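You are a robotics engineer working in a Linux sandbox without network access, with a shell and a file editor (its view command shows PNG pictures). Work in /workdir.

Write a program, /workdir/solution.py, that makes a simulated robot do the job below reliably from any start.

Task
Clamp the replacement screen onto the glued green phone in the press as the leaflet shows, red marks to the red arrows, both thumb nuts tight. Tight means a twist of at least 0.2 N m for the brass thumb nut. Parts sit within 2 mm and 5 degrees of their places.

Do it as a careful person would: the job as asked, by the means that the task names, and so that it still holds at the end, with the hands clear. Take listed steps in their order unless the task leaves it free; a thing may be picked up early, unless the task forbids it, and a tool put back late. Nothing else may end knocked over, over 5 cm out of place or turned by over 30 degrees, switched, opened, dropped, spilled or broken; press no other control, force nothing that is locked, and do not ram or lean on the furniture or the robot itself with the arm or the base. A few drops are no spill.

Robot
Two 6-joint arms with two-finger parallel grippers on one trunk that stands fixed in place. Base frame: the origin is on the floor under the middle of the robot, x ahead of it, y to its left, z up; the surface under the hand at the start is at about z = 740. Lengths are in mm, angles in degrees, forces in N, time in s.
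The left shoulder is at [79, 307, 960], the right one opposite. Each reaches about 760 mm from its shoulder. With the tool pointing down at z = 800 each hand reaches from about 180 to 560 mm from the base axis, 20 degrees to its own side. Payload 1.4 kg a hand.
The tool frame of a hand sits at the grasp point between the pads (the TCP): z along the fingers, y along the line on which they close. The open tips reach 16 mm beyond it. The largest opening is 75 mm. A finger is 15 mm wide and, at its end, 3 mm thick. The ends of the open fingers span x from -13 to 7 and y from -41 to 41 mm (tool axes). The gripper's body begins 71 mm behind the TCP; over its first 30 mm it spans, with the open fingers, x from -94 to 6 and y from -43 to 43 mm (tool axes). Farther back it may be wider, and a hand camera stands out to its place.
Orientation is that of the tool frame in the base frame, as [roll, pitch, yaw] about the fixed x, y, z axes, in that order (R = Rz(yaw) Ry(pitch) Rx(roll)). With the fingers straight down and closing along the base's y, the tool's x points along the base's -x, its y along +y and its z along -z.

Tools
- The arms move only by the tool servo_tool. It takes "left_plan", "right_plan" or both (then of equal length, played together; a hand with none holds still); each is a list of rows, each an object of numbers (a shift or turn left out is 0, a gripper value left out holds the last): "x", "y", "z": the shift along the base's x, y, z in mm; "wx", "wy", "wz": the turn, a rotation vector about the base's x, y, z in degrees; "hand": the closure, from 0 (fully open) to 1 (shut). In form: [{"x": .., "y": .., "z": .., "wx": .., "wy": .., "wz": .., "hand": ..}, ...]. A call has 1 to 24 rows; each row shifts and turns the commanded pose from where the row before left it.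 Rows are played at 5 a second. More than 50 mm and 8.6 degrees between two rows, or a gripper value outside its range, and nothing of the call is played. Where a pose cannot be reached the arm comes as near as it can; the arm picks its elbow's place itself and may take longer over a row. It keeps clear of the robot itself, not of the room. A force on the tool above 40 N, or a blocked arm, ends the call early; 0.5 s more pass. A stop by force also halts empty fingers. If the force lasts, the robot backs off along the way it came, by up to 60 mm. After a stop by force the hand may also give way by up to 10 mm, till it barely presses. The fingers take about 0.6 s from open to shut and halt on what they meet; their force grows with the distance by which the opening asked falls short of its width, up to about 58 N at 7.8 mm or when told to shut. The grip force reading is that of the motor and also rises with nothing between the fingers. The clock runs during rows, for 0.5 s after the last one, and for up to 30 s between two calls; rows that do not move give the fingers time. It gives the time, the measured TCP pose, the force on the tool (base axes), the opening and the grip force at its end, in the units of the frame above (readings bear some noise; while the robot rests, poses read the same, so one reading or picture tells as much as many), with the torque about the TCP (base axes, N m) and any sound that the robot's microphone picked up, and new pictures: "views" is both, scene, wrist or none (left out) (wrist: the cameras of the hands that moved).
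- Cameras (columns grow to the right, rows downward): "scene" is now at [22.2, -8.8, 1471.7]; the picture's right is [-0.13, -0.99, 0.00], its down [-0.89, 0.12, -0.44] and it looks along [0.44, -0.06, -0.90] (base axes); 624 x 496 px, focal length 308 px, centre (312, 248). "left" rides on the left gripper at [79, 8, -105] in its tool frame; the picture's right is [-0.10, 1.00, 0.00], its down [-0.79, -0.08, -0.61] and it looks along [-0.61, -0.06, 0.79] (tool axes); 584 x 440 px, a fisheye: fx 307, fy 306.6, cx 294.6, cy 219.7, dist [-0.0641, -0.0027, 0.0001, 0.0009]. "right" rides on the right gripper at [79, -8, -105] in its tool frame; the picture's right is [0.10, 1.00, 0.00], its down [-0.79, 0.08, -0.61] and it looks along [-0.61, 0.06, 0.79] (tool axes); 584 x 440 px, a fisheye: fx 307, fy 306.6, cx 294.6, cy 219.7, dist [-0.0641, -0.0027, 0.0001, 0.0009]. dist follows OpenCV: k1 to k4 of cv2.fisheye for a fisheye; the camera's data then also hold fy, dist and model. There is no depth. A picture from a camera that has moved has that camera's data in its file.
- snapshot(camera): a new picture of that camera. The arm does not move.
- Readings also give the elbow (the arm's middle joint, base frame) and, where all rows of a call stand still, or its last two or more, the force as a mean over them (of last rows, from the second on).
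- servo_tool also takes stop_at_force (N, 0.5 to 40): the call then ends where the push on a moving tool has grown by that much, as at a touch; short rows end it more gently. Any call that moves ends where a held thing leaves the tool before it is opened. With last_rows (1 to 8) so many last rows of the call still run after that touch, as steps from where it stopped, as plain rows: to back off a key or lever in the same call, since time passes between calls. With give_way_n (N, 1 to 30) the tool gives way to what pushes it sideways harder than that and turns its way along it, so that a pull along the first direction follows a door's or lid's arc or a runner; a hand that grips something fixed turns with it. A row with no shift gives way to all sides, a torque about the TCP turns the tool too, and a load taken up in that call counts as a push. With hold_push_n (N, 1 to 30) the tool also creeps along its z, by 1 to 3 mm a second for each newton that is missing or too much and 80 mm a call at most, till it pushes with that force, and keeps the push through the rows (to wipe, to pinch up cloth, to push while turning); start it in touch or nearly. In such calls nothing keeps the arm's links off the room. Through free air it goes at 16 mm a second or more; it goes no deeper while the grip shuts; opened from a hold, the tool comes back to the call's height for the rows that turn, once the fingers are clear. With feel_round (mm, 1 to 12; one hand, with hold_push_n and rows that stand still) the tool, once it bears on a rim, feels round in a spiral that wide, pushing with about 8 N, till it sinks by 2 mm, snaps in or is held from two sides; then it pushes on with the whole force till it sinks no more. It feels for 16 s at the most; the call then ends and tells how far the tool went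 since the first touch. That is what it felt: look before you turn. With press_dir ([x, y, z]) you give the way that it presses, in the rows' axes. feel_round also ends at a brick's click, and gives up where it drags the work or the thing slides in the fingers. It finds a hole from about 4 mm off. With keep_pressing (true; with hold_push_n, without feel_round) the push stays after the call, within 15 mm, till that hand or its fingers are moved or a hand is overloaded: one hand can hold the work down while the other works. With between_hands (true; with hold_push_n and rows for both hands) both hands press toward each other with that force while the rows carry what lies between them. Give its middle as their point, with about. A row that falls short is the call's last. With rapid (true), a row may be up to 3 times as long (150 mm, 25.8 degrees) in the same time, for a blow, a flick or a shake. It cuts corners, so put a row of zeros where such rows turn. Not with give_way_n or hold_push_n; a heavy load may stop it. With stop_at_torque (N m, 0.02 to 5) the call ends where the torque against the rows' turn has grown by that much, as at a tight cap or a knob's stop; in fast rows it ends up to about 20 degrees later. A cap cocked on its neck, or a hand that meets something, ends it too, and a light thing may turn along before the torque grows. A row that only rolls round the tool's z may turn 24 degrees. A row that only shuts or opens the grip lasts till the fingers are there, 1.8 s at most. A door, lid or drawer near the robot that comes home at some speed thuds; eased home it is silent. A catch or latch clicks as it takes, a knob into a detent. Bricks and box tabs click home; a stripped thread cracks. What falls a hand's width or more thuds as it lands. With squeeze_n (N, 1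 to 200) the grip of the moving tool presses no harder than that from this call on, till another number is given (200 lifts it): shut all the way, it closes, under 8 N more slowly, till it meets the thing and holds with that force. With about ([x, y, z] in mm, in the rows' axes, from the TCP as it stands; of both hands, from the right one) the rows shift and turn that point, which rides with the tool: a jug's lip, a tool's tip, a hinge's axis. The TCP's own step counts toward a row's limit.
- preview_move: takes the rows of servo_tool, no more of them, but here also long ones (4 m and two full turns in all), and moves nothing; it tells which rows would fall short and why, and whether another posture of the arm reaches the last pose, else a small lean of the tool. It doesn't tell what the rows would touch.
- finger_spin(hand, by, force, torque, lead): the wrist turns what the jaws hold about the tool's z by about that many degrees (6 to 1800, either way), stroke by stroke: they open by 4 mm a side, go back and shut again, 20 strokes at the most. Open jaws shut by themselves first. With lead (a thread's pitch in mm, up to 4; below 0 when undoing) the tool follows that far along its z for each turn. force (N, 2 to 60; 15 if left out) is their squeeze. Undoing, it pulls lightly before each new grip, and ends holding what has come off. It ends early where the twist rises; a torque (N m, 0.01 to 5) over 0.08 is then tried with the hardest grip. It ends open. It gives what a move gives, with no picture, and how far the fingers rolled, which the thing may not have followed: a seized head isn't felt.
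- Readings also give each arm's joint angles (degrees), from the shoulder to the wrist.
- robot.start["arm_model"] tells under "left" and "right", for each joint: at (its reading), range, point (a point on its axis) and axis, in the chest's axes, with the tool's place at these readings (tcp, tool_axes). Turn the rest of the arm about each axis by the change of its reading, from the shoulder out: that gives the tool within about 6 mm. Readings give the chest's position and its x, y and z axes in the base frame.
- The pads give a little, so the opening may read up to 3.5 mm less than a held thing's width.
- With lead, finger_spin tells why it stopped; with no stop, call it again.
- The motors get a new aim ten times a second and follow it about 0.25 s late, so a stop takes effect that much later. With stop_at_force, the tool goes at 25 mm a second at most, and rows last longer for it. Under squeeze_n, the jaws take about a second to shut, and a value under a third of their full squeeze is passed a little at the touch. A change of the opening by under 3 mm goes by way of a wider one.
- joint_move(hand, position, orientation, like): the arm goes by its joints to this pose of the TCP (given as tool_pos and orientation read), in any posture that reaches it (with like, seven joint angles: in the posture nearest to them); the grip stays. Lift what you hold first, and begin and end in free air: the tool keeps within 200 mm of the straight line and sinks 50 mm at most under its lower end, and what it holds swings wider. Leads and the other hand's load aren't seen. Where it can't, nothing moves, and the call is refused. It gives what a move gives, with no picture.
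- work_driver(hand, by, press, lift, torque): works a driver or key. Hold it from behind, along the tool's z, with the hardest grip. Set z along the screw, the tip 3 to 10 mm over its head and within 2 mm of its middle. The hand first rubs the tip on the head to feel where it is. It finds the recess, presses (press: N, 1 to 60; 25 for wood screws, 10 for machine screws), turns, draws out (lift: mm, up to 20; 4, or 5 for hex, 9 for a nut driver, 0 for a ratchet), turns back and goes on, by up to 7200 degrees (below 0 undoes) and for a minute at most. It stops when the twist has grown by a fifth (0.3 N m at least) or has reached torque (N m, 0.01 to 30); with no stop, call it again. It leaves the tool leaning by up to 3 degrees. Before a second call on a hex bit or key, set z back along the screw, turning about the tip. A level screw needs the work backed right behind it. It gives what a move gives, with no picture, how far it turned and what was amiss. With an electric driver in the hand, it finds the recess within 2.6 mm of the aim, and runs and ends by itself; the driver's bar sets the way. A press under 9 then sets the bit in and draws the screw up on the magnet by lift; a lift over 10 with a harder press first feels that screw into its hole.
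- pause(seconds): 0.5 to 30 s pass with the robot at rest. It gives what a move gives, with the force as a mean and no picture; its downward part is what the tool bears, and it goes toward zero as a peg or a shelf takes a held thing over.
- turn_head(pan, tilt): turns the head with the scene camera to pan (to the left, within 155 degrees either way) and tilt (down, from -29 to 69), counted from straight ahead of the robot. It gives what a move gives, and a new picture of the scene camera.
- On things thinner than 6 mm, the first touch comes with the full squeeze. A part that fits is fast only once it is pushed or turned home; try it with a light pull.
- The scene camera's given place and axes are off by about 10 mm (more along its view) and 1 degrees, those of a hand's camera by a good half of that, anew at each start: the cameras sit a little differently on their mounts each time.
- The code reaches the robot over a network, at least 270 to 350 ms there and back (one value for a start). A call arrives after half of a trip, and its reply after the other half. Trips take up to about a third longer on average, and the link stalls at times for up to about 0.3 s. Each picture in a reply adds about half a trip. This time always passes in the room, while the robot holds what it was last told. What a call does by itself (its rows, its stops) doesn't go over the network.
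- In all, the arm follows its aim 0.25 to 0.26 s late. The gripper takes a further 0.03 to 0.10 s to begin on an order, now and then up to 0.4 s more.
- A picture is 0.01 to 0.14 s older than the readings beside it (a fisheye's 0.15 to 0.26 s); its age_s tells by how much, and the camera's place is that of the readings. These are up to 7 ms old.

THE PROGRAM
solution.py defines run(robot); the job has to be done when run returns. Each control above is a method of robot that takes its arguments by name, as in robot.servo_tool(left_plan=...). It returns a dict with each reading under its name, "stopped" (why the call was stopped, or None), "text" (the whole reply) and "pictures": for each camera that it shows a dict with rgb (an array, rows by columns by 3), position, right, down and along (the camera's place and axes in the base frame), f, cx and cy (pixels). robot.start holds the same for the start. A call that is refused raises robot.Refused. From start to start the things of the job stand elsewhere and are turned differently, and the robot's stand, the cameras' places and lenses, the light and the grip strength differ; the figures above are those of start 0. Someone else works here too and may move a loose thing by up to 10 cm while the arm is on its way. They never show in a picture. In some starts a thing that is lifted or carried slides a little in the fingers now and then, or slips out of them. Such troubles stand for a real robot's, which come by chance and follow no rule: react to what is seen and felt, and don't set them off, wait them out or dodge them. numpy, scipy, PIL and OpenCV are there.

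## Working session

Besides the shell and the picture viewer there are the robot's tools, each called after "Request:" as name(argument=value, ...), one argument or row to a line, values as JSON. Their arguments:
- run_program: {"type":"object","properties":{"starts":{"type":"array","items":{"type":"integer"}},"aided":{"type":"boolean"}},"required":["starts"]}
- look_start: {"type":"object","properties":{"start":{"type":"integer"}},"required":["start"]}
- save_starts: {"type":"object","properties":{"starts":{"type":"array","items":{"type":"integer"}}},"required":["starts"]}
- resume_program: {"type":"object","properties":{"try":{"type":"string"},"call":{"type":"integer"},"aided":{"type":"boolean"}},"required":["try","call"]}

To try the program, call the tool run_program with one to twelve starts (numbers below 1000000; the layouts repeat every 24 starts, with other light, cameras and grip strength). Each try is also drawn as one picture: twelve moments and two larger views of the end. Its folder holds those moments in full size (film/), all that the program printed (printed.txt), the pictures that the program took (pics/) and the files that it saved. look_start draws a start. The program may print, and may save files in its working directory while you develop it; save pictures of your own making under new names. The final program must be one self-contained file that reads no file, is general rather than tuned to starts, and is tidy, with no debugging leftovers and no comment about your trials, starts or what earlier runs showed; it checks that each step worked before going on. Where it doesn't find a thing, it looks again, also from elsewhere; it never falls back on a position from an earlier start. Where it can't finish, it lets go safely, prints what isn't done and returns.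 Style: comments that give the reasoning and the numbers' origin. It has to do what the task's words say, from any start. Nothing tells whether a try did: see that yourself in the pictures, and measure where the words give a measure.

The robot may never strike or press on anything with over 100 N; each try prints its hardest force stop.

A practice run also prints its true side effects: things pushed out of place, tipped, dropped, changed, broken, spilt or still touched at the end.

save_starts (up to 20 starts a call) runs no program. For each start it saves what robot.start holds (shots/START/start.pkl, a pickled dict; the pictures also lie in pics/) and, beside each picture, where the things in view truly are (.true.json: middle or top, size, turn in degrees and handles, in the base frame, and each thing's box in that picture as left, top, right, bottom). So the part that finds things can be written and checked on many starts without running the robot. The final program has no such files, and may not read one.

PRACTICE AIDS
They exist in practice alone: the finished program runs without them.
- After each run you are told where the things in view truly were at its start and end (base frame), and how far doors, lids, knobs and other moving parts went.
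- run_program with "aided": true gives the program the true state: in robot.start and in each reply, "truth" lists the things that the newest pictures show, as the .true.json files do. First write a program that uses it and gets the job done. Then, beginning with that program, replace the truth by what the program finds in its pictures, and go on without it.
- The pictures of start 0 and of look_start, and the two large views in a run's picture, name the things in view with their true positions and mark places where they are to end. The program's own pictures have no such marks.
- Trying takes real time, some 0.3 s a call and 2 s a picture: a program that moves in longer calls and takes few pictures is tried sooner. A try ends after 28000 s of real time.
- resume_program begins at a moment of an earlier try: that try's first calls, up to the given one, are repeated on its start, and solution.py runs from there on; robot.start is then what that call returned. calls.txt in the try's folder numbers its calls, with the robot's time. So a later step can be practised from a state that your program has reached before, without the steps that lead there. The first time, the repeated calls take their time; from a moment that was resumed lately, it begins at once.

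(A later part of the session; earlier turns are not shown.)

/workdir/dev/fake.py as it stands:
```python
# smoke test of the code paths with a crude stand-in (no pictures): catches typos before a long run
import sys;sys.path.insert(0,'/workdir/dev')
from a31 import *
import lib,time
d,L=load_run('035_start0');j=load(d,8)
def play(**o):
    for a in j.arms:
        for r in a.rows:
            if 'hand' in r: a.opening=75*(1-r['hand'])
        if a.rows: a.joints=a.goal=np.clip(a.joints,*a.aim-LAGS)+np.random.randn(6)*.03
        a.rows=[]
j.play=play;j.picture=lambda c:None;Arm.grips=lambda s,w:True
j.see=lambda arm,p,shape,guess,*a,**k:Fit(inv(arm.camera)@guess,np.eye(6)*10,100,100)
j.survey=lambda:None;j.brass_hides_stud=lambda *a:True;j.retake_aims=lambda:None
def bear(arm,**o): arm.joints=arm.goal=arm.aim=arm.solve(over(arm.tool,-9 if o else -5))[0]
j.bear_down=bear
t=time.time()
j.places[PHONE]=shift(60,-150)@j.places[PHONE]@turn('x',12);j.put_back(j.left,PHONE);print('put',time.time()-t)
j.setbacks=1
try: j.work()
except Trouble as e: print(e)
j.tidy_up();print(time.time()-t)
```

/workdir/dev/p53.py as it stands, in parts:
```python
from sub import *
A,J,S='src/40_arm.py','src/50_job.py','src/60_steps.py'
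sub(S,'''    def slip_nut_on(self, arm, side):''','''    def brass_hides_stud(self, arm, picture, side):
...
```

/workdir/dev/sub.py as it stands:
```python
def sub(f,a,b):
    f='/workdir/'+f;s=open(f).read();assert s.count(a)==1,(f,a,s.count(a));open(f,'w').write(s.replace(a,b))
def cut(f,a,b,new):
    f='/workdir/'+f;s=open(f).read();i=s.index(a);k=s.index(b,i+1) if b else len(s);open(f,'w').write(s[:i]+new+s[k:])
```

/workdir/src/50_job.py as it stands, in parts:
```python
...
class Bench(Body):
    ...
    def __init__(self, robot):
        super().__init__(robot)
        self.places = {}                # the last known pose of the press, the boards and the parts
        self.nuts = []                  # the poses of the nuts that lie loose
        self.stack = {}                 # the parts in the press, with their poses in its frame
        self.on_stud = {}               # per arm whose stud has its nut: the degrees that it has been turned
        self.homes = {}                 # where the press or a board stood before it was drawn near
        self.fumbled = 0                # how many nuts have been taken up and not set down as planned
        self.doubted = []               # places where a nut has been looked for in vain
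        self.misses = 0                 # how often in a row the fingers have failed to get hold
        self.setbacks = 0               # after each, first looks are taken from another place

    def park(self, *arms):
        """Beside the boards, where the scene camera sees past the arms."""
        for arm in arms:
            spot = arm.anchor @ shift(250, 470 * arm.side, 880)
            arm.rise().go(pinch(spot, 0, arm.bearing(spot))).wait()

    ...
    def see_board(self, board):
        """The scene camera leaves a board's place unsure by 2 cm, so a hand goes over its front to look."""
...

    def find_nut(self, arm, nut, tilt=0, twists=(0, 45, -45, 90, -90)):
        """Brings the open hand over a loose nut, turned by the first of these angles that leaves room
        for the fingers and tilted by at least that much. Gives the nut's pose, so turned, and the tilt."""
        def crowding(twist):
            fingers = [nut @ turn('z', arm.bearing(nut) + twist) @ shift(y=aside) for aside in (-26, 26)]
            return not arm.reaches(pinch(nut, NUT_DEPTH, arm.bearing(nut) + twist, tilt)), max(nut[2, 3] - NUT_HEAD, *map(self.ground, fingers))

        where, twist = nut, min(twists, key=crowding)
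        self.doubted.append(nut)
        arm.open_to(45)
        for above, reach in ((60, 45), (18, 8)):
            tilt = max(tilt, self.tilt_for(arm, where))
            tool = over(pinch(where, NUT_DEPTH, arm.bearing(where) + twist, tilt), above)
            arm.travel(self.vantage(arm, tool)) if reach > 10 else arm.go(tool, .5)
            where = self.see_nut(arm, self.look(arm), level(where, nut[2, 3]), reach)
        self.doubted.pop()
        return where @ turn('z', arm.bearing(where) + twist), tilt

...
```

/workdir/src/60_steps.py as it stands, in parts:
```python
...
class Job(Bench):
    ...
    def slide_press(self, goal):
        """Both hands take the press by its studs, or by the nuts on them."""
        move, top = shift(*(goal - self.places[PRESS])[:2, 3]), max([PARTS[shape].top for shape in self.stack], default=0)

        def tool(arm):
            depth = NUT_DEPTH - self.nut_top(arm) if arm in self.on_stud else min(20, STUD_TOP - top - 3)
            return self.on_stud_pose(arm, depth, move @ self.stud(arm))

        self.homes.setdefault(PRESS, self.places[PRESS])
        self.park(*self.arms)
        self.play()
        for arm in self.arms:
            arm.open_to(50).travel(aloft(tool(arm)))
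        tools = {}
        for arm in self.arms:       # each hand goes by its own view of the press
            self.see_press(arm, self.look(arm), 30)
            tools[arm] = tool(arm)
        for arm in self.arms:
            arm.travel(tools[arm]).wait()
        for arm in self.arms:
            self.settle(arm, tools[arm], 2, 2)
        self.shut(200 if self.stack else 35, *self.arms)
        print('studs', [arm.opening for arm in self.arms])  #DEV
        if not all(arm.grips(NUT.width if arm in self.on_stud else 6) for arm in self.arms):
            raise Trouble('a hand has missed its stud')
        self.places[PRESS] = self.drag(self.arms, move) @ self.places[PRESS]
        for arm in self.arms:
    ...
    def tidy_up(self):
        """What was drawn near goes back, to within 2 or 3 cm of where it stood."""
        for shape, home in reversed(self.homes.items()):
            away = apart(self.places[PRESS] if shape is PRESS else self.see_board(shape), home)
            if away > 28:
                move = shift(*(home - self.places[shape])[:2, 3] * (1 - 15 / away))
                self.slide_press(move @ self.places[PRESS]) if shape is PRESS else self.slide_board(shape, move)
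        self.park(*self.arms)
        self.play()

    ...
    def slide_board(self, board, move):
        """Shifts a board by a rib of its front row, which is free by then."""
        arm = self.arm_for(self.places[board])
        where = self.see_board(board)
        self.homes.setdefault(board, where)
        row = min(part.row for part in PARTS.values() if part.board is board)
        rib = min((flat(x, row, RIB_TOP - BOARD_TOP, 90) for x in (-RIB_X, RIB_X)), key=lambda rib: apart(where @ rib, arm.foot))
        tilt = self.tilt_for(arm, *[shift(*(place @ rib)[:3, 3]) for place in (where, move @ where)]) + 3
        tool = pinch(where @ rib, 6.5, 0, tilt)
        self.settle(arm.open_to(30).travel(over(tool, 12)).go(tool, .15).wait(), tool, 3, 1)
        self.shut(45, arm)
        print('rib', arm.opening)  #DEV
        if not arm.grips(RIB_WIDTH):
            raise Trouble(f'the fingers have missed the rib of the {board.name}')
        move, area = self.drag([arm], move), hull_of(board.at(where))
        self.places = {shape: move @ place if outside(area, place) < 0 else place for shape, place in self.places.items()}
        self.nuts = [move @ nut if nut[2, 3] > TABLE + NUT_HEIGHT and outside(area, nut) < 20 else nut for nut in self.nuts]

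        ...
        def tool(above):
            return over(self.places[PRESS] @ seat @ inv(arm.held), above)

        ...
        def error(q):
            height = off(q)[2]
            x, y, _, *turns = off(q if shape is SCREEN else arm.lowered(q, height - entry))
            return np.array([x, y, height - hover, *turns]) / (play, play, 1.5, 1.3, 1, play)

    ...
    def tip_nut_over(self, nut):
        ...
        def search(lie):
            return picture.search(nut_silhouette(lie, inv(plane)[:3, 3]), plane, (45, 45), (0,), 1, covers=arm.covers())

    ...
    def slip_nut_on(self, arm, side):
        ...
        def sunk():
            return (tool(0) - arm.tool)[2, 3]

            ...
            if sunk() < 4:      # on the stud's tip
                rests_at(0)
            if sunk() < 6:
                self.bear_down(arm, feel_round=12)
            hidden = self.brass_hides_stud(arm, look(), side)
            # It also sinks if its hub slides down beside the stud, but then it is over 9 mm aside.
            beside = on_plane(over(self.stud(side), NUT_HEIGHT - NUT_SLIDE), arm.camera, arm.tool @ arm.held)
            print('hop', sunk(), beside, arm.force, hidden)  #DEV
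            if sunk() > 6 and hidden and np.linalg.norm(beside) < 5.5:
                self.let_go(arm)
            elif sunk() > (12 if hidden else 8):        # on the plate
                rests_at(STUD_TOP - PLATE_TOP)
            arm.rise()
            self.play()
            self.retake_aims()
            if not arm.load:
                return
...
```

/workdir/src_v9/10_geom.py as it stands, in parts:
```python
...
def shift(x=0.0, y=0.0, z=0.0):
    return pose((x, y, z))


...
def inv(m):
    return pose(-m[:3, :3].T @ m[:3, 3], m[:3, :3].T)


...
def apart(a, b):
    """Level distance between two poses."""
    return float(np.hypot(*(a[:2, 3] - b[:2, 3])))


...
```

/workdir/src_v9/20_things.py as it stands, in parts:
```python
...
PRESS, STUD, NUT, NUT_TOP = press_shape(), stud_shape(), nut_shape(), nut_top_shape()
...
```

View /workdir/view/a.png

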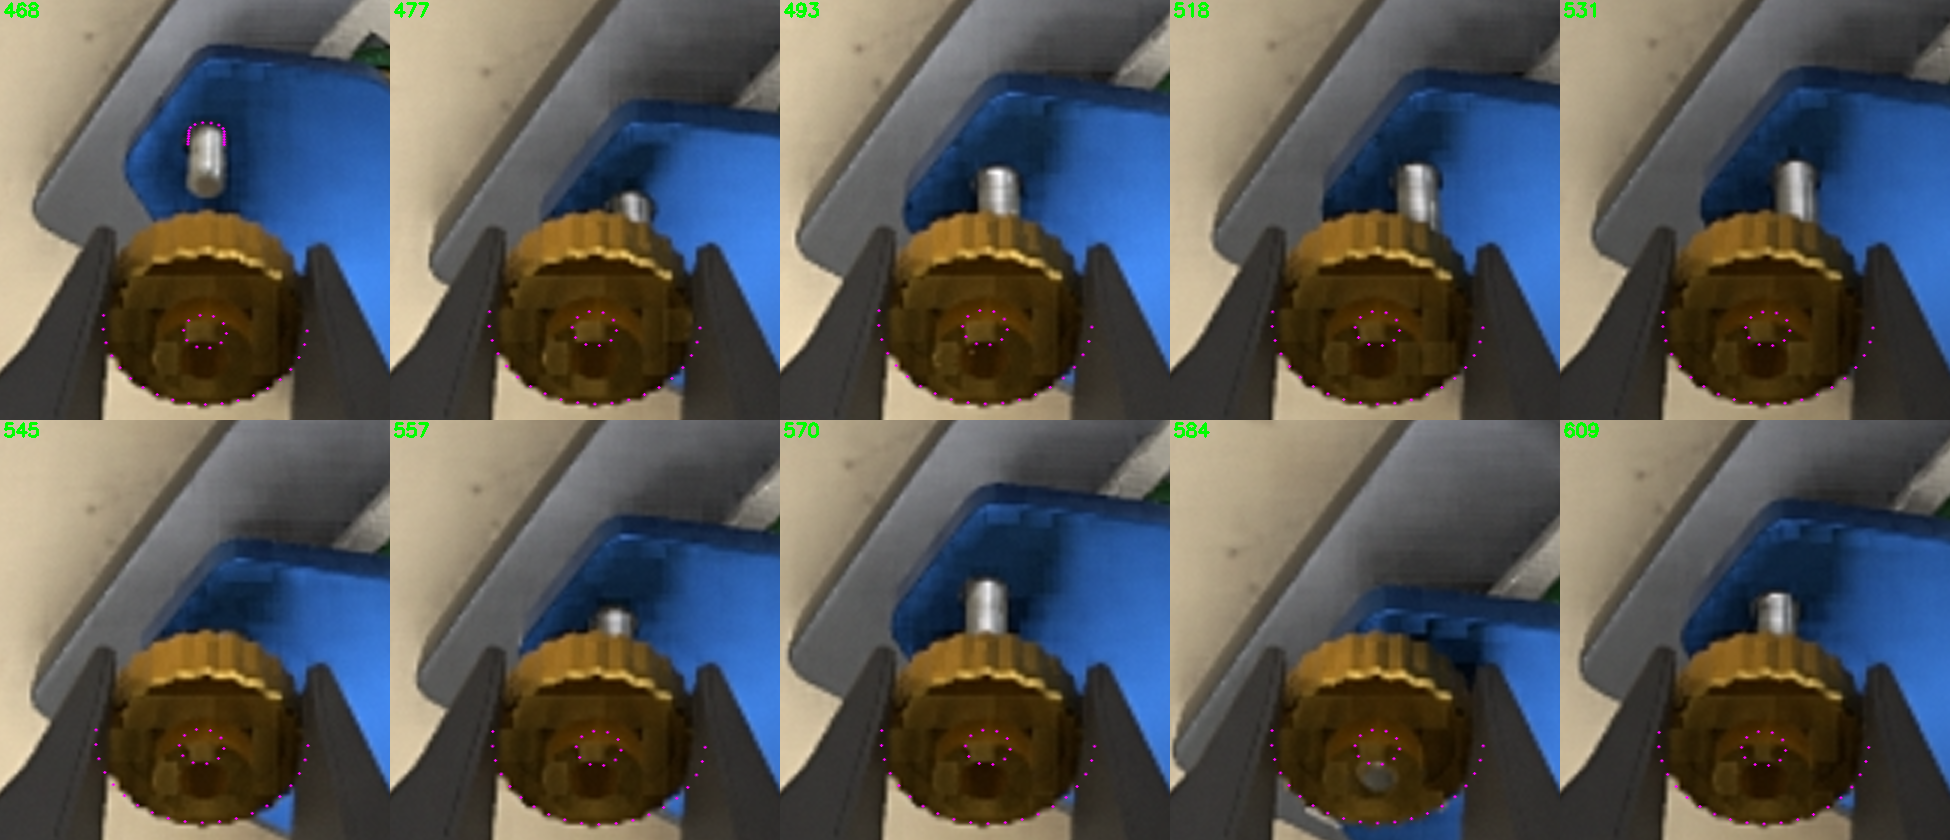

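```bash
cd /workdir && sed -n 574,608p runs/057_start101/log.txt | grep -v nudge | sed 's/ score.*share/ sh/; s/ off.*//' | cut -c1-250; grep -h "^felt\|TRUTH hub_is_up" runs/0[45]*/log.txt | sed 's/.*TRUTH.*plate[^;]*; //; s/; \(black\|grey\|base\).*//' | tr '\n' ' ' | sed 's/felt -5/\nfelt -5/g; s/felt //g' | cut -c1-200
```

```text
RESULT plate [ 1.12 -0.59  0.6   0.55  0.51 -0.14]
  TRUTH inspect phone 467,11,758 -90 t0; screen 467,11,760 -90 t0; pad 466,11,764 -90 t0; plate 466,11,771 -90 t0; nut 502,-312,753 -45 t0; nut 545,-316,753 -140 t180; base 466,11,765 -90 t0; black 484,-235,747 -85 t0; grey  533,279,746 -121 t0
  TRUTH lay phone 467,11,758 -90 t0; screen 467,11,760 -90 t0; pad 466,11,764 -90 t0; plate 466,11,771 -90 t0; nut 502,-312,753 -45 t0; nut 545,-316,753 -140 t180; base 466,11,765 -90 t0; black 484,-235,747 -85 t0; grey  533,279,746 -121 t0
== put_nut_on ['right'] call 438 t 880.5
== tip_nut_over [[502.0, -324.0, 761.0]] call 438 t 880.5
rim 440 0.9050018191337585 0.9866498708724976 350
  TRUTH tip_nut_over phone 467,11,758 -90 t0; screen 467,11,760 -90 t0; pad 466,11,764 -90 t0; plate 466,11,771 -90 t0; nut 502,-312,753 -45 t0; nut 545,-316,753 -140 t180; black 484,-235,747 -85 t0; base 466,11,765 -90 t0; grey  533,279,746 -121 t0;
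== hub_is_up [[502.0, -324.0, 761.0]] call 440 t 886.5
  see#442 r nut sh 0.73 hits 26 at [ 494.63 -321.22  755.89    0.     -0.01   -0.36] vs guess [-7.02  3.19  0.89  0.   -0.01 -0.  ]
  see#444 r nut sh 0.69 hits 25 at [ 495.07 -319.2   756.79   -0.     -0.02    1.33] vs guess [ 0.48  2.01  1.79 -0.   -0.02 -0.  ]
  settle in 1 calls, to call 445 [ 1.44  1.02 -0.56 -0.01 -0.3   0.2 ]
felt -5.0 0.1
  settle in 1 calls, to call 447 [ 0.24 -0.98 -0.37  0.01 -0.11 -0.07]
felt -2.5 0.2
  settle in 1 calls, to call 449 [-0.97  0.87 -0.36 -0.1   0.04 -0.22]
felt 0.0 0.0
  settle in 1 calls, to call 451 [ 0.62 -0.5   0.52  0.2  -0.17 -0.08]
felt 2.5 26.1
  TRUTH hub_is_up phone 467,11,758 -90 t0; screen 467,11,760 -90 t0; pad 466,11,764 -90 t0; plate 466,11,771 -90 t0; nut 502,-310,754 -47 t0; nut 545,-316,753 -140 t180; black 484,-235,747 -85 t0; base 466,11,765 -90 t0; grey  533,279,746 -121 t0; ca
== pick_nut ['right', [502.0, -324.0, 761.0], 3] call 452 t 917.0
  see#454 r nut sh 0.77 hits 27 at [ 533.14 -326.31  761.1     0.      0.02   -0.15] vs guess [31.51 -1.77  0.1   0.    0.02 -0.  ]
  see#456 r nut sh 0.79 hits 28 at [ 532.7  -324.53  759.8    -0.01    0.03   -0.4 ] vs guess [-0.45  1.77 -1.2  -0.01  0.03  0.  ]
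  settle in 6 calls, to call 462 [ 0.13  0.83 -0.88  0.19  0.05 -0.  ]
shut nut 25.8 [ -1.52   0.78 -10.58] 
  TRUTH pick_nut phone 467,11,758 -90 t0; screen 467,11,760 -90 t0; pad 466,11,764 -90 t0; plate 466,11,771 -90 t0; nut 502,-310,753 -47 t0; nut 546,-315,755 -139 t180; black 484,-235,747 -85 t0; base 466,11,765 -90 t0; carton 860,-500,770 -87 t0; gr
1 11.6 nut 399,-197,747 -81 t0; nut 495,-395,754 -123 t180 1 26.1 nut 399,-197,747 -81 t0; nut 492,-399,754 94 t1 1 25.9 nut 399,-197,747 -81 t0; nut 485,-427,754 90 t1 1 12.0 nut 347,-83,747 46 t0; n
-5.0 0.1 -2.5 0.5 0.0 26.0 nut 651,-134,747 48 t0; nut 390,-113,748 -16 t0 
-5.0 0.0 -2.5 1.2 0.0 0.1 2.5 26.7 nut 384,-324,753 28 t0; nut 460,-81,789 -17 t0 
-5.0 0.0 -2.5 0.0 0.0 0.0 2.5 26.1 nut 388,-317,754 -138 t0; nut 438,-75,789 146 t0 
-5.0 0.0 -2.5 0.0 0.0 0.3 2.5 25.9 nut 395,-307,754 -137 t0; nut 438,-75,789 143 t0 
-5.0 0.2 -2.5 0.4 0.0 26.1 nut 308,-491,754 66 t0; nut 585,-456,747 -159 t0 
-5.0 0.9 -2.5 0.0 0.0 26.1 nut 404,-155,789 129 t0; nut 310,-497,754 -174 t1 
-5.0 0.0 -2.5 0.2 0.0 0.1 2.5 26.4 nut 346,-82,748 52 t0; nut 398,-377,753 152 t0 
-5.0 0.0 -2.5 0.0 0.0 25.7 nut 346,-84,748 52 t1; nut 398,-377,753 152 t0 
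-5.0 0.2 -2.5 0.1 0.0 0.0 2.5 0.0 5.0 25.9 nut 468,-91,789 42 t0; nut 398,-375,754 152 t0 
-5.0 0.0 -2.5 0.1 0.0 0.0 2.5 25.8 nut 469,-65,789 -45 t0; nut 421,-337,754 -80 t0 
-5.0 0.0 -2.5 0.3 0.0 0.2 2.5 26.0 nut 355,-336,753 -141 t0; nut 443,-70,789 145 t0 
-5.0 0.0 -2.5 0.0 0.0 25.7 nut 370,-326,754 -140 t0; nut 443,-70,789 137 t0 
-5.0 0.2 -2.5 0.0 0.0 0.0 2.5 26.0 nut 391,-310,754 -137 t0; nut 443,-70,789 137 t0 
-5.0 0.1 -2.5 1.0 nut 356,-92,747 52 t0; nut 340,-234,747 178 t0 
-5.0 0.0 -2.5 0.1 0.0 26.3 nut 356,-92,748 50 t1; nut 340,-234,747 178 t0 
-5.0 0.1 -2.5 0.3 0.0 0.0 2.5 26.2 nut 470,-90,789 42 t0; nut 340,-234,748 178 t0 
-5.0 0.3 -2.5 0.4 0.0 11.4 nut 371,-499,754 -54 t180; nut 407,-151,789 -121 t0 nut 411,-440,753 -31 t0; nut 407,-151,789 -121 t0 
-5.0 0.0 -2.5 25.8 nut 411,-441,754 -36 t2; nut 407,-151,789 -121 t0 
-5.0 0.6 -2.5 11.8 nut 470,-71,789 -113 t0; nut 490,151,747 -175 t180 
-5.0 0.2 -2.5 0.1 0.0 25.8 nut 470,-71,789 -113 t0; nut 363,399,754 -146 t1 
-5.0 0.0 -2.5 0.0 0.0 0.8 2.5 26.0 nut 396,-373,753 -110 t0; nut 411,-316,754 102 t0 
-5.0 0.0 -2.5 0.5 0.0 0.0 2.5 26.2 nut 396,-374,753 -110 t0; nut 465,-89,789 133 t0 
-5.0 0.1 -2.5 0.0 0.0 26.1 nut 382,-94,748 -9 t0; nut 415,-337,753 -72 t0 
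-5.0 0.1 -2.5 0.0 0.0 12.0 nut 350,-73,748 106 t180; nut 415,-337,753 -72 t0 
-5.0 0.0 -2.5 0.1 0.0 12.1 nut 342,-69,748 130 t180; nut 415,-337,753 -72 t0 
-5.0 0.0 -2.5 0.0 0.0 26.0 nut 417,-262,754 -68 t0; nut 415,-337,753 -72 t0 
-5.0 0.0 -2.5 0.5 0.0 0.0 2.5 26.2 nut 462,-61,789 -44 t0; nut 415,-335,754 -80 t0 
-5.0 0.1 -2.5 0.0 0.0 0.0 2.5 26.2 nut 360,-119,748 -103 t0; nut 711,-317,747 -79 t0 
-5.0 0.0 -2.5 0.2 0.0 25.9 nut 467,-98,789 -108 t0; nut 377,-463,754 -102 t1 
-5.0 0.0 nut 461,-87,789 76 t0; nut 490,120,747 88 t180 
-5.0 0.1 -2.5 0.8 0.0 11.3 nut 461,-87,789 76 t0; nut 490,120,748 89 t180 
-5.0 0.0 -2.5 0.0 0.0 0.2 2.5 26.2 nut 461,-87,789 76 t0; nut 417,283,753 -79 t0 
-5.0 0.1 -2.5 0.2 0.0 0.0 2.5 26.1 nut 502,-310,754 -47 t0; nut 545,-316,753 -140 t180 
-5.0 0.0 -2.5 0.1 0.0 11.8 nut 502,-310,753 -47 t0; nut 547,-311,754 -159 t180 
-5.0 0.1 -2.5 0.0 0.0 26.1 nut 502,-310,754 -47 t0; nut 421,-313,753 -164 t180 
-5.0 0.0 -2.5 0.0 0.0 0.0 2.5 11.6 nut 467,-67,789 -15 t0; nut 421,-314,754 -161 t180 
-5.0 0.9 -2.5 0.0 0.0 0.0 2.5 26.2 nut 467,-67,789 -15 t0; nut 424,-313,754 165 t0 
-5.0 26.4 nut 426,-110,789 -84 t0; nut 403,-524,754 -98 t0 
-5.0 0.0 -2.5 0.0 0.0 0.0 2.5 26.2 nut 309,-490,754 67 t0; nut 585,-456,747 -159 t0 
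-5.0 0.1 -2.5 0.0 0.0 0.0 2.5 26.5 nut 416,-150,789 129 t0; nut 316,-497,754 -179 t0 
-5.0 0.2 -2.5 0.2 0.0 0.1 2.5 0.0 5.0 0.0 7.5 0.1 nut 416,-150,789 129 t0; nut 302,-469,755 94 t12 
-5.0 0.0 -2.5 0.0 0.0 0.0 2.5 14.4 nut 416,-150,789 129 t0; nut 298,-474,759 109 t58 
-5.0 0.8 -2.5 0.1 0.0 26.2 nut 416,-150,789 129 t0; nut 307,-478,754 40 t0 
```

```bash
cd /workdir && cat dev/a47.py; python dev/a47.py '05[67]*' pad v | cut -c1-200; python dev/a47.py '05[67]*' screen | cut -c1-200
```

```text
import glob,re,numpy as np,sys
np.set_printoptions(precision=2,suppress=True,linewidth=170)
V=lambda l:np.array(re.findall(r'\[([^]]*)\]',l)[0].split(),float)
n=sys.argv[2];A=[]
for f in sorted(glob.glob(f'/workdir/runs/{sys.argv[1]}/log.txt')):
    L=open(f).read().split('\n');last=None
    for i,l in enumerate(L):
        if l.startswith(('misfit','lowered')): last=V(l)
        if l.startswith('RESULT'):
            if l.split()[1]==n and last is not None:
                T={k:np.array(v.split(','),float) for k,v in re.findall(r'(\w+) (-?\d+,-?\d+,\d+)',L[i+1])}
                d=T[n]-np.mean([T[k] for k in ('base','phone','screen') if k in T and k!=n and abs(T[k][1]-T[n][1])<9],0) if n in T else np.zeros(3)*np.nan
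                A.append(np.r_[last[[0,1,2,3,4]],V(l)[:3],-d[1],d[0]])
                if len(sys.argv)>3: print(f.split('start')[1][:-8],last,V(l)[[0,1,2,5]],A[-1][-2:])
            last=None
print(np.nanmean(A,0),'\n',np.nanstd(A,0))
83 [-0.18  0.8   1.9   0.1   0.19 -0.05] [-0.83  1.22  0.56  0.  ] [-1.  1.]
84 [-0.1   0.7   1.78  0.83 -0.36 -0.03] [-0.57  0.87  0.48 -0.03] [-0.  1.]
84 [-0.19  0.22  1.39  0.73 -0.67 -0.26] [-0.56  0.13  0.33 -0.23] [-0.  0.]
85 [ 0.37 -0.2   1.48  0.73 -0.63 -0.02] [-0.28 -0.79  0.3   0.82] [-0. -1.]
86 [ 0.09 -0.73  1.53 -0.32 -0.12 -0.09] [-0.51 -0.43  0.24 -0.23] [-0.   -0.33]
87 [-0.35 -0.05  2.15 -0.31  0.13  0.28] [-0.28 -0.86  0.39  0.2 ] [-0.  0.]
88 [-0.31 -0.02  1.48 -0.47 -0.24 -0.35] [-1.42  0.94  0.41 -0.3 ] [-1.  1.]
88 [-0.18  0.75  2.09 -0.28  0.11 -0.03] [-0.51  0.6   0.43 -0.02] [0.33 0.  ]
89 [ 0.15 -0.22  0.72  0.05  0.14 -0.09] [-0.13 -0.22  0.51 -0.12] [0.33 0.33]
90 [-0.53  0.74  3.12  0.49 -0.1   0.23] [-0.86  0.78  0.44  0.24] [-0.  1.]
91 [ 0.81 -0.6   1.32 -0.23  0.5  -0.33] [ 0.14 -0.54  0.03 -0.39] [1. 0.]
92 [ 0.19  0.16  2.96  0.27  0.39 -0.08] [-0.26  0.45  0.59 -0.05] [0.67 0.67]
93 [ 0.33 -0.17  3.68  0.08  0.33  0.06] [ 0.09 -0.65  0.39 -0.03] [ 0.67 -1.  ]
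94 [ 0.2  -0.76  0.85 -0.14 -0.31  0.01] [-0.13 -0.71  0.34  0.  ] [-0. -1.]
94 [ 0.26 -0.76 24.37  0.11  0.38  0.03] [-0.23 -0.77  0.3   0.  ] [-0. -1.]
100 [-0.63  0.68  3.27  0.39 -0.06 -0.37] [-2.1   2.14  0.17 -0.31] [-1.33  2.  ]
100 [-0.57  0.57  5.09  0.03  0.34  0.13] [-0.93  0.47  0.06  0.02] [-0.67  0.  ]
101 [ 0.81 -0.09  5.01 -0.22 -0.01 -0.09] [ 0.37  0.07  0.55 -0.14] [ 0.33 -0.33]
101 [ 0.1  -0.38  4.06 -0.27 -0.06  0.18] [-0.18 -0.47  0.61  0.13] [-0.   -0.33]
102 [ 0.26 -0.26  0.36 -0.2   0.14 -0.21] [ 0.11 -0.66  0.26 -0.14] [ 1. -1.]
103 [ 0.08  0.47  0.66  0.14 -0.13  0.26] [0.06 0.13 0.4  0.2 ] [-0.    0.67]
104 [ 0.01  0.3   0.6  -0.15  0.1  -0.01] [-0.01  0.13  0.5  -0.04] [-0.    0.33]
105 [-0.64 -0.18  5.13  0.44 -0.42  0.1 ] [-0.87 -0.33  0.32  0.02] [-1. -1.]
106 [-0.72  0.55  1.75  0.56  0.35  0.05] [-1.1   0.54  0.41  0.13] [-1.    0.67]
95 [ 0.27 -0.1   2.18  0.17 -0.57 -0.12] [-0.26  0.17  0.54 -0.13] [0.67 0.  ]
96 [ 0.15 -0.05  3.24  0.16  0.28 -0.13] [-0.2  -0.18  0.43 -0.24] [-0.    0.33]
97 [-0.48 -0.06  3.61  0.81 -0.63  0.22] [-0.8  -0.02  0.13  0.09] [-1.  0.]
98 [ 0.11  0.42  3.43  0.69 -0.04  0.13] [-0.17  0.37  0.64  0.03] [0.67 0.33]
99 [ 0.11 -0.11  1.18  0.12  0.55 -0.27] [-0.08 -0.32  0.39 -0.26] [-0.   -0.67]
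[-0.02  0.06  3.12  0.15 -0.01 -0.43  0.07  0.38 -0.05  0.06] 
 [0.39 0.46 4.24 0.38 0.35 0.52 0.69 0.15 0.62 0.75]
[-0.01 -0.01  7.56 -0.04 -0.18 -0.41  0.39 -0.02 -0.08 -0.04] 
 [0.35 0.29 1.66 0.29 0.29 0.23 0.27 0.01 0.37 0.52]
```

```bash
cd /workdir && cat > dev/p54.py <<'E'
from sub import *
A,J,S='src/40_arm.py','src/50_job.py','src/60_steps.py'
sub(J,'''        self.homes = {}                 # where the press or a board stood before it was drawn near
''','''        self.homes = {}                 # where the press or a board stood, from `origin`, before it was drawn near
''')
sub(J,'''    def park(self, *arms):''','''    # Where the robot stands among these places: each survey shifts them all by the scene camera's error.
    origin = property(lambda self: (self.left.anchor + self.right.anchor) / 2)

    def park(self, *arms):''')
sub(S,'''        self.homes.setdefault(PRESS, self.places[PRESS])
''','')
sub(S,'''            tools[arm] = tool(arm)
''','''            tools[arm] = tool(arm)
        self.homes.setdefault(PRESS, inv(self.origin) @ self.places[PRESS])
''')
sub(S,"self.homes.setdefault(board, where)","self.homes.setdefault(board, inv(self.origin) @ where)")
cut(S,"        for shape, home in reversed(self.homes.items()):","                self.slide_press(move @",'''        for shape, home in reversed(self.homes.items()):
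            way = (self.origin @ home - (self.places[PRESS] if shape is PRESS else self.see_board(shape)))[:2, 3]
            print('away', shape.name, way)  #DEV
            if np.linalg.norm(way) > 28:
                move = shift(*way * (1 - 15 / np.linalg.norm(way)))
''')
sub(J,'''    def find_nut(self, arm, nut,''','''    def room_round(self, nut):
        """How far (mm) from its place a nut may be looked for without the other one being taken for it."""
        return min([45] + [max(apart(nut, other) / 2, 15) for other in self.nuts if apart(nut, other) > 1])

    def find_nut(self, arm, nut,''')
sub(J,"for above, reach in ((60, 45), (18, 8)):","for above, reach in ((60, self.room_round(nut)), (18, 8)):")
sub(S,"plane, (45, 45), (0,), 1, covers","plane, [self.room_round(nut)] * 2, (0,), 1, covers")
sub(S,"if sunk() > 6 and hidden and np.linalg.norm(beside) < 5.5:","if 6 < sunk() < 13.5 and hidden and np.linalg.norm(beside) < 5.5:")
E
cd dev && python p54.py; cd ..; dev/build.sh; python dev/fake.py 2>&1 | tail -3 | cut -c1-200; grep -h "^hop" runs/05*/log.txt | awk '{print int($2)}' | sort -n | uniq -c | tr '\n' ';'; grep -n "== \|TROUBLE\|^felt\|^rim" runs/057_start98/log.txt | sed -n 20,70p | cut -c1-140
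```

```text
the nuts do not stay tight
away press [  7.58 -12.75]
3.3311574459075928
     34 0;      4 1;     11 4;      5 5;      3 6;     13 7;     35 8;     19 9;      3 10;      1 11;      2 14;138:== lay ['screen'] call 114 t 218.7
139:== pick_part ['left', 'screen', <function Job.lay.<locals>.grip at 0x7f38e61a3c40>] call 117 t 222.8
147:== place_part ['left', 'screen'] call 124 t 236.9
163:== inspect ['left', 'screen'] call 135 t 254.9
169:== lay ['pad'] call 137 t 258.6
170:== pick_part ['right', 'pad', <function Job.lay.<locals>.grip at 0x7f38d1a818a0>] call 140 t 266.2
178:== place_part ['right', 'pad'] call 148 t 283.0
209:== inspect ['right', 'pad'] call 169 t 312.2
215:== lay ['plate'] call 171 t 315.7
216:== inspect ['right', 'pad'] call 174 t 319.8
221:== pick_part ['right', 'plate', <function Job.lay.<locals>.grip at 0x7f38d1aa7e20>] call 179 t 325.6
232:== place_part ['right', 'plate'] call 189 t 343.1
256:== inspect ['right', 'plate'] call 205 t 371.3
262:== put_nut_on ['right'] call 207 t 374.1
263:== tip_nut_over [[311.0, -501.0, 761.0]] call 207 t 374.1
264:rim 210 0.895314633846283 0.987318217754364 310
266:== hub_is_up [[311.0, -501.0, 761.0]] call 210 t 382.4
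271:felt -5.0 0.0
274:felt -2.5 0.0
278:felt 0.0 0.0
283:felt 2.5 26.2
285:== pick_nut ['right', [311.0, -501.0, 761.0], 0] call 225 t 415.8
310:== put_nut_on ['left'] call 246 t 452.1
311:== tip_nut_over [[585.0, -462.0, 755.0]] call 246 t 452.1
312:rim 248 0.9674087166786194 0.9798877835273743 340
314:== shelve_nut [[585.0, -462.0, 755.0]] call 248 t 458.7
315:== pick_nut ['right', [585.0, -462.0, 755.0], 0, 11.0] call 251 t 463.1
323:== set_down ['right', [308.0, -499.0, 767.0]] call 258 t 473.8
330:== hub_is_up [[311.0, -501.0, 761.0]] call 263 t 488.0
335:felt -5.0 0.1
338:felt -2.5 0.0
341:felt 0.0 0.0
345:felt 2.5 26.5
347:== pick_nut ['right', [311.0, -501.0, 761.0], 3] call 276 t 518.6
357:TROUBLE call 286 a move ended early (stopped in row 11 (right hand): the held thing left the tool; the commanded pose is now the measure
359:== free_hands [] call 286 t 534.9
361:== orient [] call 287 t 537.9
362:== survey [] call 287 t 537.9
369:== put_nut_on ['left'] call 291 t 551.9
370:== tip_nut_over [[322.0, -494.0, 761.0]] call 291 t 551.9
371:rim 293 0.9314707517623901 0.9845384359359741 350
373:== hub_is_up [[322.0, -494.0, 761.0]] call 293 t 562.9
378:felt -5.0 0.2
381:felt -2.5 0.2
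385:felt 0.0 0.1
389:felt 2.5 0.0
394:felt 5.0 0.0
397:felt 7.5 0.1
400:TROUBLE call 313 the fingers have missed a nut | work put_nut_on right_nut hub_is_up
402:== free_hands [] call 313 t 611.3
404:== orient [] call 315 t 616.8
```

Request:
run_program(
  starts=[107,108,109,110,111,112,113,114,115,116,117,118],
  aided=true,
)

```text
start 107: the program ran to its end; ended at 917 s after 424 calls; force stops 0; side effects: none; picture: runs/058_start107/film.png
truly, at the start (base frame, mm): glued green phone middle [373.0, 252.0, 757.0], turned -93.0 degrees; replacement screen middle [469.0, 247.0, 754.0], turned -93.0 degrees; yellow rubber pad middle [441.0, -392.0, 756.0], turned -86.0 degrees; blue pressure plate middle [529.0, -386.0, 757.0], turned -86.0 degrees; brass thumb nut middle [359.0, -115.0, 747.0], turned -97.0 degrees; brass thumb nut middle [711.0, -318.0, 747.0], turned -79.0 degrees; grey screen board middle [419.0, 250.0, 746.0], turned -93.0 degrees; black press board middle [445.0, -392.0, 747.0], turned -86.0 degrees; screen press base middle [515.0, -70.0, 765.0], turned -90.0 degrees
truly, at the end (base frame, mm): glued green phone middle [508.0, -56.0, 758.0], turned -90.0 degrees; replacement screen middle [508.0, -55.0, 760.0], turned -90.0 degrees; yellow rubber pad middle [508.0, -56.0, 764.0], turned -90.0 degrees; blue pressure plate middle [508.0, -56.0, 771.0], turned -90.0 degrees; brass thumb nut middle [508.0, -134.0, 783.0], turned -160.0 degrees; brass thumb nut middle [508.0, 22.0, 783.0], turned -76.0 degrees; black press board middle [445.0, -392.0, 747.0], turned -86.0 degrees; grey screen board middle [419.0, 250.0, 746.0], turned -93.0 degrees
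ok
[] ['The screen is clamped onto the phone and both nuts are tight.\n', 'END 916.3 calls 424\n']

start 108: the program ran to its end; ended at 926 s after 412 calls; force stops 0; side effects: none; picture: runs/058_start108/film.png
truly, at the start (base frame, mm): glued green phone middle [513.0, 319.0, 757.0], turned -125.0 degrees; replacement screen middle [591.0, 264.0, 754.0], turned -125.0 degrees; yellow rubber pad middle [450.0, -256.0, 756.0], turned -89.0 degrees; blue pressure plate middle [538.0, -254.0, 757.0], turned -89.0 degrees; brass thumb nut middle [651.0, -134.0, 747.0], turned 48.0 degrees; brass thumb nut middle [391.0, -108.0, 747.0], turned -13.0 degrees; black press board middle [454.0, -256.0, 747.0], turned -89.0 degrees; screen press base middle [515.0, 30.0, 765.0], turned -90.0 degrees; grey screen board middle [550.0, 293.0, 746.0], turned -125.0 degrees
truly, at the end (base frame, mm): glued green phone middle [502.0, 23.0, 758.0], turned -90.0 degrees; replacement screen middle [502.0, 24.0, 760.0], turned -90.0 degrees; yellow rubber pad middle [503.0, 23.0, 764.0], turned -90.0 degrees; blue pressure plate middle [502.0, 23.0, 771.0], turned -90.0 degrees; brass thumb nut middle [502.0, 101.0, 783.0], turned 36.0 degrees; brass thumb nut middle [502.0, -55.0, 783.0], turned -64.0 degrees; black press board middle [454.0, -256.0, 747.0], turned -89.0 degrees; grey screen board middle [550.0, 292.0, 746.0], turned -125.0 degrees
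ok
[] ['The screen is clamped onto the phone and both nuts are tight.\n', 'END 925.8 calls 412\n']

start 109: the program ran to its end; ended at 1136 s after 536 calls; force stops 0; side effects: none; picture: runs/058_start109/film.png
truly, at the start (base frame, mm): glued green phone middle [476.0, 348.0, 757.0], turned -80.0 degrees; replacement screen middle [570.0, 364.0, 754.0], turned -80.0 degrees; yellow rubber pad middle [445.0, -248.0, 756.0], turned -81.0 degrees; blue pressure plate middle [531.0, -234.0, 757.0], turned -81.0 degrees; brass thumb nut middle [544.0, -58.0, 747.0], turned -108.0 degrees; brass thumb nut middle [342.0, -53.0, 747.0], turned 155.0 degrees; grey screen board middle [521.0, 355.0, 746.0], turned -80.0 degrees; black press board middle [448.0, -247.0, 747.0], turned -81.0 degrees
truly, at the end (base frame, mm): glued green phone middle [497.0, 70.0, 758.0], turned -88.0 degrees; replacement screen middle [498.0, 70.0, 760.0], turned -88.0 degrees; yellow rubber pad middle [498.0, 70.0, 764.0], turned -88.0 degrees; blue pressure plate middle [497.0, 70.0, 771.0], turned -88.0 degrees; brass thumb nut middle [495.0, 147.0, 783.0], turned -139.0 degrees; brass thumb nut middle [500.0, -8.0, 783.0], turned 98.0 degrees; grey screen board middle [521.0, 355.0, 746.0], turned -80.0 degrees; black press board middle [449.0, -247.0, 747.0], turned -81.0 degrees
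ok
['a move ended early (stopped in row 11 (right hand): the held thing left the tool; the commanded pose is now the measured one)'] ['The screen is clamped onto the phone and both nuts are tight.\n', 'END 1135.1 calls 536\n']

start 110: the program ran to its end; ended at 949 s after 471 calls; force stops 0; side effects: none; picture: runs/058_start110/film.png
truly, at the start (base frame, mm): glued green phone middle [444.0, 286.0, 757.0], turned -110.0 degrees; replacement screen middle [534.0, 252.0, 754.0], turned -110.0 degrees; yellow rubber pad middle [525.0, -329.0, 756.0], turned -99.0 degrees; blue pressure plate middle [612.0, -343.0, 757.0], turned -99.0 degrees; brass thumb nut middle [347.0, -83.0, 747.0], turned 46.0 degrees; brass thumb nut middle [340.0, -234.0, 747.0], turned 178.0 degrees; screen press base middle [515.0, -20.0, 765.0], turned -90.0 degrees; grey screen board middle [487.0, 270.0, 746.0], turned -110.0 degrees; black press board middle [529.0, -329.0, 747.0], turned -99.0 degrees
truly, at the end (base frame, mm): glued green phone middle [499.0, -15.0, 758.0], turned -89.0 degrees; replacement screen middle [499.0, -15.0, 760.0], turned -89.0 degrees; yellow rubber pad middle [500.0, -15.0, 764.0], turned -89.0 degrees; blue pressure plate middle [499.0, -15.0, 771.0], turned -89.0 degrees; brass thumb nut middle [501.0, -93.0, 783.0], turned -15.0 degrees; brass thumb nut middle [497.0, 63.0, 783.0], turned 159.0 degrees; grey screen board middle [487.0, 270.0, 746.0], turned -110.0 degrees; black press board middle [515.0, -329.0, 747.0], turned -99.0 degrees
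ok
[] ['The screen is clamped onto the phone and both nuts are tight.\n', 'END 948.8 calls 471\n']

start 111: the program ran to its end; ended at 1432 s after 661 calls; force stops 0; side effects: none; picture: runs/058_start111/film.png
truly, at the start (base frame, mm): glued green phone middle [416.0, 219.0, 757.0], turned -106.0 degrees; replacement screen middle [509.0, 193.0, 754.0], turned -106.0 degrees; yellow rubber pad middle [548.0, -383.0, 756.0], turned -91.0 degrees; blue pressure plate middle [636.0, -385.0, 757.0], turned -91.0 degrees; brass thumb nut middle [358.0, -401.0, 747.0], turned 26.0 degrees; brass thumb nut middle [506.0, -236.0, 747.0], turned 19.0 degrees; screen press base middle [515.0, -70.0, 765.0], turned -90.0 degrees; grey screen board middle [461.0, 206.0, 746.0], turned -106.0 degrees; black press board middle [552.0, -384.0, 747.0], turned -91.0 degrees
truly, at the end (base frame, mm): glued green phone middle [499.0, -53.0, 758.0], turned -89.0 degrees; replacement screen middle [499.0, -53.0, 760.0], turned -89.0 degrees; yellow rubber pad middle [498.0, -53.0, 764.0], turned -89.0 degrees; blue pressure plate middle [499.0, -53.0, 771.0], turned -89.0 degrees; brass thumb nut middle [498.0, 25.0, 783.0], turned 8.0 degrees; brass thumb nut middle [500.0, -131.0, 783.0], turned -10.0 degrees; black press board middle [534.0, -383.0, 747.0], turned -91.0 degrees; grey screen board middle [461.0, 206.0, 746.0], turned -106.0 degrees
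ok
['a move ended early (stopped in row 5 (left hand): the held thing left the tool; the commanded pose is now the measured one)', 'the nut is not where it was expected', 'a move ended early (stopped in row 14 (right hand): the held thing left the tool; the commanded pose is now the measured one)', 'a nut had to be turned over'] ['The screen is clamped onto the phone and both nuts are tight.\n', 'END 1431.3 calls 661\n']

start 112: the program ran to its end; ended at 1007 s after 442 calls; force stops 0; side effects: none; picture: runs/058_start112/film.png
truly, at the start (base frame, mm): glued green phone middle [492.0, 300.0, 757.0], turned -102.0 degrees; replacement screen middle [586.0, 280.0, 754.0], turned -102.0 degrees; yellow rubber pad middle [479.0, -279.0, 756.0], turned -94.0 degrees; blue pressure plate middle [567.0, -285.0, 757.0], turned -94.0 degrees; brass thumb nut middle [609.0, -111.0, 747.0], turned 39.0 degrees; brass thumb nut middle [370.0, -231.0, 753.0], turned -138.0 degrees; screen press base middle [515.0, -20.0, 765.0], turned -90.0 degrees; black press board middle [483.0, -279.0, 747.0], turned -94.0 degrees; grey screen board middle [537.0, 290.0, 746.0], turned -102.0 degrees
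truly, at the end (base frame, mm): glued green phone middle [504.0, -12.0, 758.0], turned -90.0 degrees; replacement screen middle [504.0, -12.0, 760.0], turned -90.0 degrees; yellow rubber pad middle [504.0, -11.0, 764.0], turned -90.0 degrees; blue pressure plate middle [504.0, -11.0, 771.0], turned -90.0 degrees; brass thumb nut middle [504.0, 66.0, 783.0], turned 21.0 degrees; brass thumb nut middle [505.0, -90.0, 783.0], turned -172.0 degrees; black press board middle [483.0, -279.0, 747.0], turned -94.0 degrees; grey screen board middle [521.0, 297.0, 746.0], turned -102.0 degrees
ok
['the nut is not where it was expected'] ['The screen is clamped onto the phone and both nuts are tight.\n', 'END 1006.2 calls 442\n']

start 113: the program ran to its end; ended at 896 s after 430 calls; force stops 0; side effects: none; picture: runs/058_start113/film.png
truly, at the start (base frame, mm): glued green phone middle [486.0, 142.0, 757.0], turned -72.0 degrees; replacement screen middle [577.0, 172.0, 754.0], turned -72.0 degrees; yellow rubber pad middle [449.0, -444.0, 756.0], turned -95.0 degrees; blue pressure plate middle [537.0, -452.0, 757.0], turned -95.0 degrees; brass thumb nut middle [613.0, -158.0, 747.0], turned 8.0 degrees; brass thumb nut middle [342.0, -368.0, 753.0], turned -157.0 degrees; black press board middle [453.0, -445.0, 747.0], turned -95.0 degrees; screen press base middle [515.0, -120.0, 765.0], turned -90.0 degrees; grey screen board middle [529.0, 157.0, 746.0], turned -72.0 degrees
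truly, at the end (base frame, mm): glued green phone middle [500.0, -110.0, 758.0], turned -89.0 degrees; replacement screen middle [500.0, -110.0, 760.0], turned -89.0 degrees; yellow rubber pad middle [501.0, -110.0, 764.0], turned -89.0 degrees; blue pressure plate middle [500.0, -111.0, 771.0], turned -89.0 degrees; brass thumb nut middle [499.0, -32.0, 783.0], turned -13.0 degrees; brass thumb nut middle [502.0, -188.0, 783.0], turned -166.0 degrees; black press board middle [453.0, -445.0, 747.0], turned -95.0 degrees; grey screen board middle [512.0, 161.0, 746.0], turned -72.0 degrees
ok
[] ['The screen is clamped onto the phone and both nuts are tight.\n', 'END 895.4 calls 430\n']

start 114: the program ran to its end; ended at 1386 s after 619 calls; force stops 0; side effects: none; picture: runs/058_start114/film.png
truly, at the start (base frame, mm): glued green phone middle [478.0, 251.0, 757.0], turned -58.0 degrees; replacement screen middle [559.0, 303.0, 754.0], turned -58.0 degrees; yellow rubber pad middle [526.0, -327.0, 756.0], turned -113.0 degrees; blue pressure plate middle [607.0, -362.0, 757.0], turned -113.0 degrees; brass thumb nut middle [424.0, -95.0, 747.0], turned 79.0 degrees; brass thumb nut middle [459.0, -404.0, 753.0], turned 148.0 degrees; screen press base middle [515.0, -20.0, 765.0], turned -90.0 degrees; grey screen board middle [516.0, 276.0, 746.0], turned -58.0 degrees; black press board middle [530.0, -329.0, 747.0], turned -113.0 degrees
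truly, at the end (base frame, mm): glued green phone middle [499.0, -11.0, 758.0], turned -89.0 degrees; replacement screen middle [499.0, -10.0, 760.0], turned -89.0 degrees; yellow rubber pad middle [499.0, -11.0, 764.0], turned -90.0 degrees; blue pressure plate middle [499.0, -11.0, 771.0], turned -89.0 degrees; brass thumb nut middle [499.0, -89.0, 783.0], turned 25.0 degrees; brass thumb nut middle [498.0, 67.0, 783.0], turned 167.0 degrees; black press board middle [517.0, -327.0, 747.0], turned -113.0 degrees; grey screen board middle [516.0, 276.0, 746.0], turned -58.0 degrees
ok
['a move ended early (stopped in row 9 (left hand): the held thing left the tool; the commanded pose is now the measured one)', 'a move ended early (stopped in row 15 (left hand): the held thing left the tool; the commanded pose is now the measured one)', 'a move ended early (stopped in row 13 (left hand): the held thing left the tool; the commanded pose is now the measured one)'] ['The screen is clamped onto the phone and both nuts are tight.\n', 'END 1384.8 calls 619\n']

start 115: the program ran to its end; ended at 881 s after 416 calls; force stops 0; side effects: none; picture: runs/058_start115/film.png
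truly, at the start (base frame, mm): glued green phone middle [407.0, 257.0, 757.0], turned -69.0 degrees; replacement screen middle [497.0, 291.0, 754.0], turned -69.0 degrees; yellow rubber pad middle [447.0, -283.0, 756.0], turned -87.0 degrees; blue pressure plate middle [535.0, -279.0, 757.0], turned -87.0 degrees; brass thumb nut middle [441.0, -123.0, 747.0], turned 120.0 degrees; brass thumb nut middle [565.0, -103.0, 747.0], turned 38.0 degrees; screen press base middle [515.0, 30.0, 765.0], turned -90.0 degrees; grey screen board middle [450.0, 274.0, 746.0], turned -69.0 degrees; black press board middle [451.0, -283.0, 747.0], turned -87.0 degrees
truly, at the end (base frame, mm): glued green phone middle [499.0, 23.0, 758.0], turned -90.0 degrees; replacement screen middle [499.0, 23.0, 760.0], turned -90.0 degrees; yellow rubber pad middle [499.0, 23.0, 764.0], turned -90.0 degrees; blue pressure plate middle [500.0, 23.0, 771.0], turned -90.0 degrees; brass thumb nut middle [499.0, -55.0, 783.0], turned 80.0 degrees; brass thumb nut middle [499.0, 101.0, 783.0], turned 14.0 degrees; grey screen board middle [450.0, 274.0, 746.0], turned -69.0 degrees; black press board middle [451.0, -283.0, 747.0], turned -87.0 degrees
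ok
[] ['The screen is clamped onto the phone and both nuts are tight.\n', 'END 880.1 calls 416\n']

start 116: the program ran to its end; ended at 1031 s after 477 calls; force stops 0; side effects: none; picture: runs/058_start116/film.png
truly, at the start (base frame, mm): glued green phone middle [414.0, 343.0, 757.0], turned -71.0 degrees; replacement screen middle [505.0, 375.0, 754.0], turned -71.0 degrees; yellow rubber pad middle [501.0, -292.0, 756.0], turned -90.0 degrees; blue pressure plate middle [589.0, -292.0, 757.0], turned -90.0 degrees; brass thumb nut middle [388.0, -66.0, 747.0], turned -107.0 degrees; brass thumb nut middle [618.0, -118.0, 747.0], turned 145.0 degrees; screen press base middle [515.0, 30.0, 765.0], turned -90.0 degrees; black press board middle [505.0, -292.0, 747.0], turned -90.0 degrees; grey screen board middle [458.0, 358.0, 746.0], turned -71.0 degrees
truly, at the end (base frame, mm): glued green phone middle [497.0, 25.0, 758.0], turned -88.0 degrees; replacement screen middle [497.0, 25.0, 760.0], turned -88.0 degrees; yellow rubber pad middle [497.0, 25.0, 764.0], turned -88.0 degrees; blue pressure plate middle [497.0, 24.0, 771.0], turned -88.0 degrees; brass thumb nut middle [500.0, -53.0, 783.0], turned -154.0 degrees; brass thumb nut middle [494.0, 103.0, 783.0], turned 124.0 degrees; grey screen board middle [458.0, 358.0, 746.0], turned -71.0 degrees; black press board middle [505.0, -292.0, 747.0], turned -90.0 degrees
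ok
['the nut is not where it was expected'] ['The screen is clamped onto the phone and both nuts are tight.\n', 'END 1030.4 calls 477\n']

start 117: the program ran to its end; ended at 818 s after 373 calls; force stops 0; side effects: none; picture: runs/058_start117/film.png
truly, at the start (base frame, mm): glued green phone middle [424.0, 230.0, 757.0], turned -77.0 degrees; replacement screen middle [518.0, 251.0, 754.0], turned -77.0 degrees; yellow rubber pad middle [473.0, -413.0, 756.0], turned -90.0 degrees; blue pressure plate middle [561.0, -414.0, 757.0], turned -90.0 degrees; brass thumb nut middle [424.0, -309.0, 753.0], turned -21.0 degrees; brass thumb nut middle [584.0, -259.0, 747.0], turned -77.0 degrees; screen press base middle [515.0, -70.0, 765.0], turned -90.0 degrees; grey screen board middle [469.0, 240.0, 746.0], turned -77.0 degrees; black press board middle [477.0, -413.0, 747.0], turned -90.0 degrees
truly, at the end (base frame, mm): glued green phone middle [502.0, -58.0, 758.0], turned -88.0 degrees; replacement screen middle [503.0, -58.0, 760.0], turned -88.0 degrees; yellow rubber pad middle [502.0, -58.0, 764.0], turned -89.0 degrees; blue pressure plate middle [502.0, -58.0, 771.0], turned -89.0 degrees; brass thumb nut middle [504.0, -136.0, 783.0], turned -45.0 degrees; brass thumb nut middle [501.0, 20.0, 783.0], turned -81.0 degrees; black press board middle [477.0, -413.0, 747.0], turned -90.0 degrees; grey screen board middle [469.0, 240.0, 746.0], turned -77.0 degrees
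ok
[] ['The screen is clamped onto the phone and both nuts are tight.\n', 'END 816.9 calls 373\n']

start 118: the program ran to its end; ended at 964 s after 459 calls; force stops 0; side effects: none; picture: runs/058_start118/film.png
truly, at the start (base frame, mm): glued green phone middle [508.0, 224.0, 757.0], turned -54.0 degrees; replacement screen middle [586.0, 280.0, 754.0], turned -54.0 degrees; yellow rubber pad middle [481.0, -397.0, 756.0], turned -76.0 degrees; blue pressure plate middle [566.0, -375.0, 757.0], turned -76.0 degrees; brass thumb nut middle [351.0, -155.0, 747.0], turned 156.0 degrees; brass thumb nut middle [380.0, -214.0, 747.0], turned 150.0 degrees; black press board middle [485.0, -396.0, 747.0], turned -76.0 degrees; grey screen board middle [546.0, 251.0, 746.0], turned -54.0 degrees
truly, at the end (base frame, mm): glued green phone middle [506.0, -49.0, 758.0], turned -92.0 degrees; replacement screen middle [507.0, -49.0, 760.0], turned -92.0 degrees; yellow rubber pad middle [506.0, -49.0, 764.0], turned -92.0 degrees; blue pressure plate middle [506.0, -50.0, 771.0], turned -92.0 degrees; brass thumb nut middle [503.0, -127.0, 783.0], turned 110.0 degrees; brass thumb nut middle [508.0, 29.0, 783.0], turned 130.0 degrees; black press board middle [485.0, -396.0, 747.0], turned -76.0 degrees; grey screen board middle [546.0, 251.0, 746.0], turned -54.0 degrees
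ok
[] ['The screen is clamped onto the phone and both nuts are tight.\n', 'END 963.7 calls 459\n']
```

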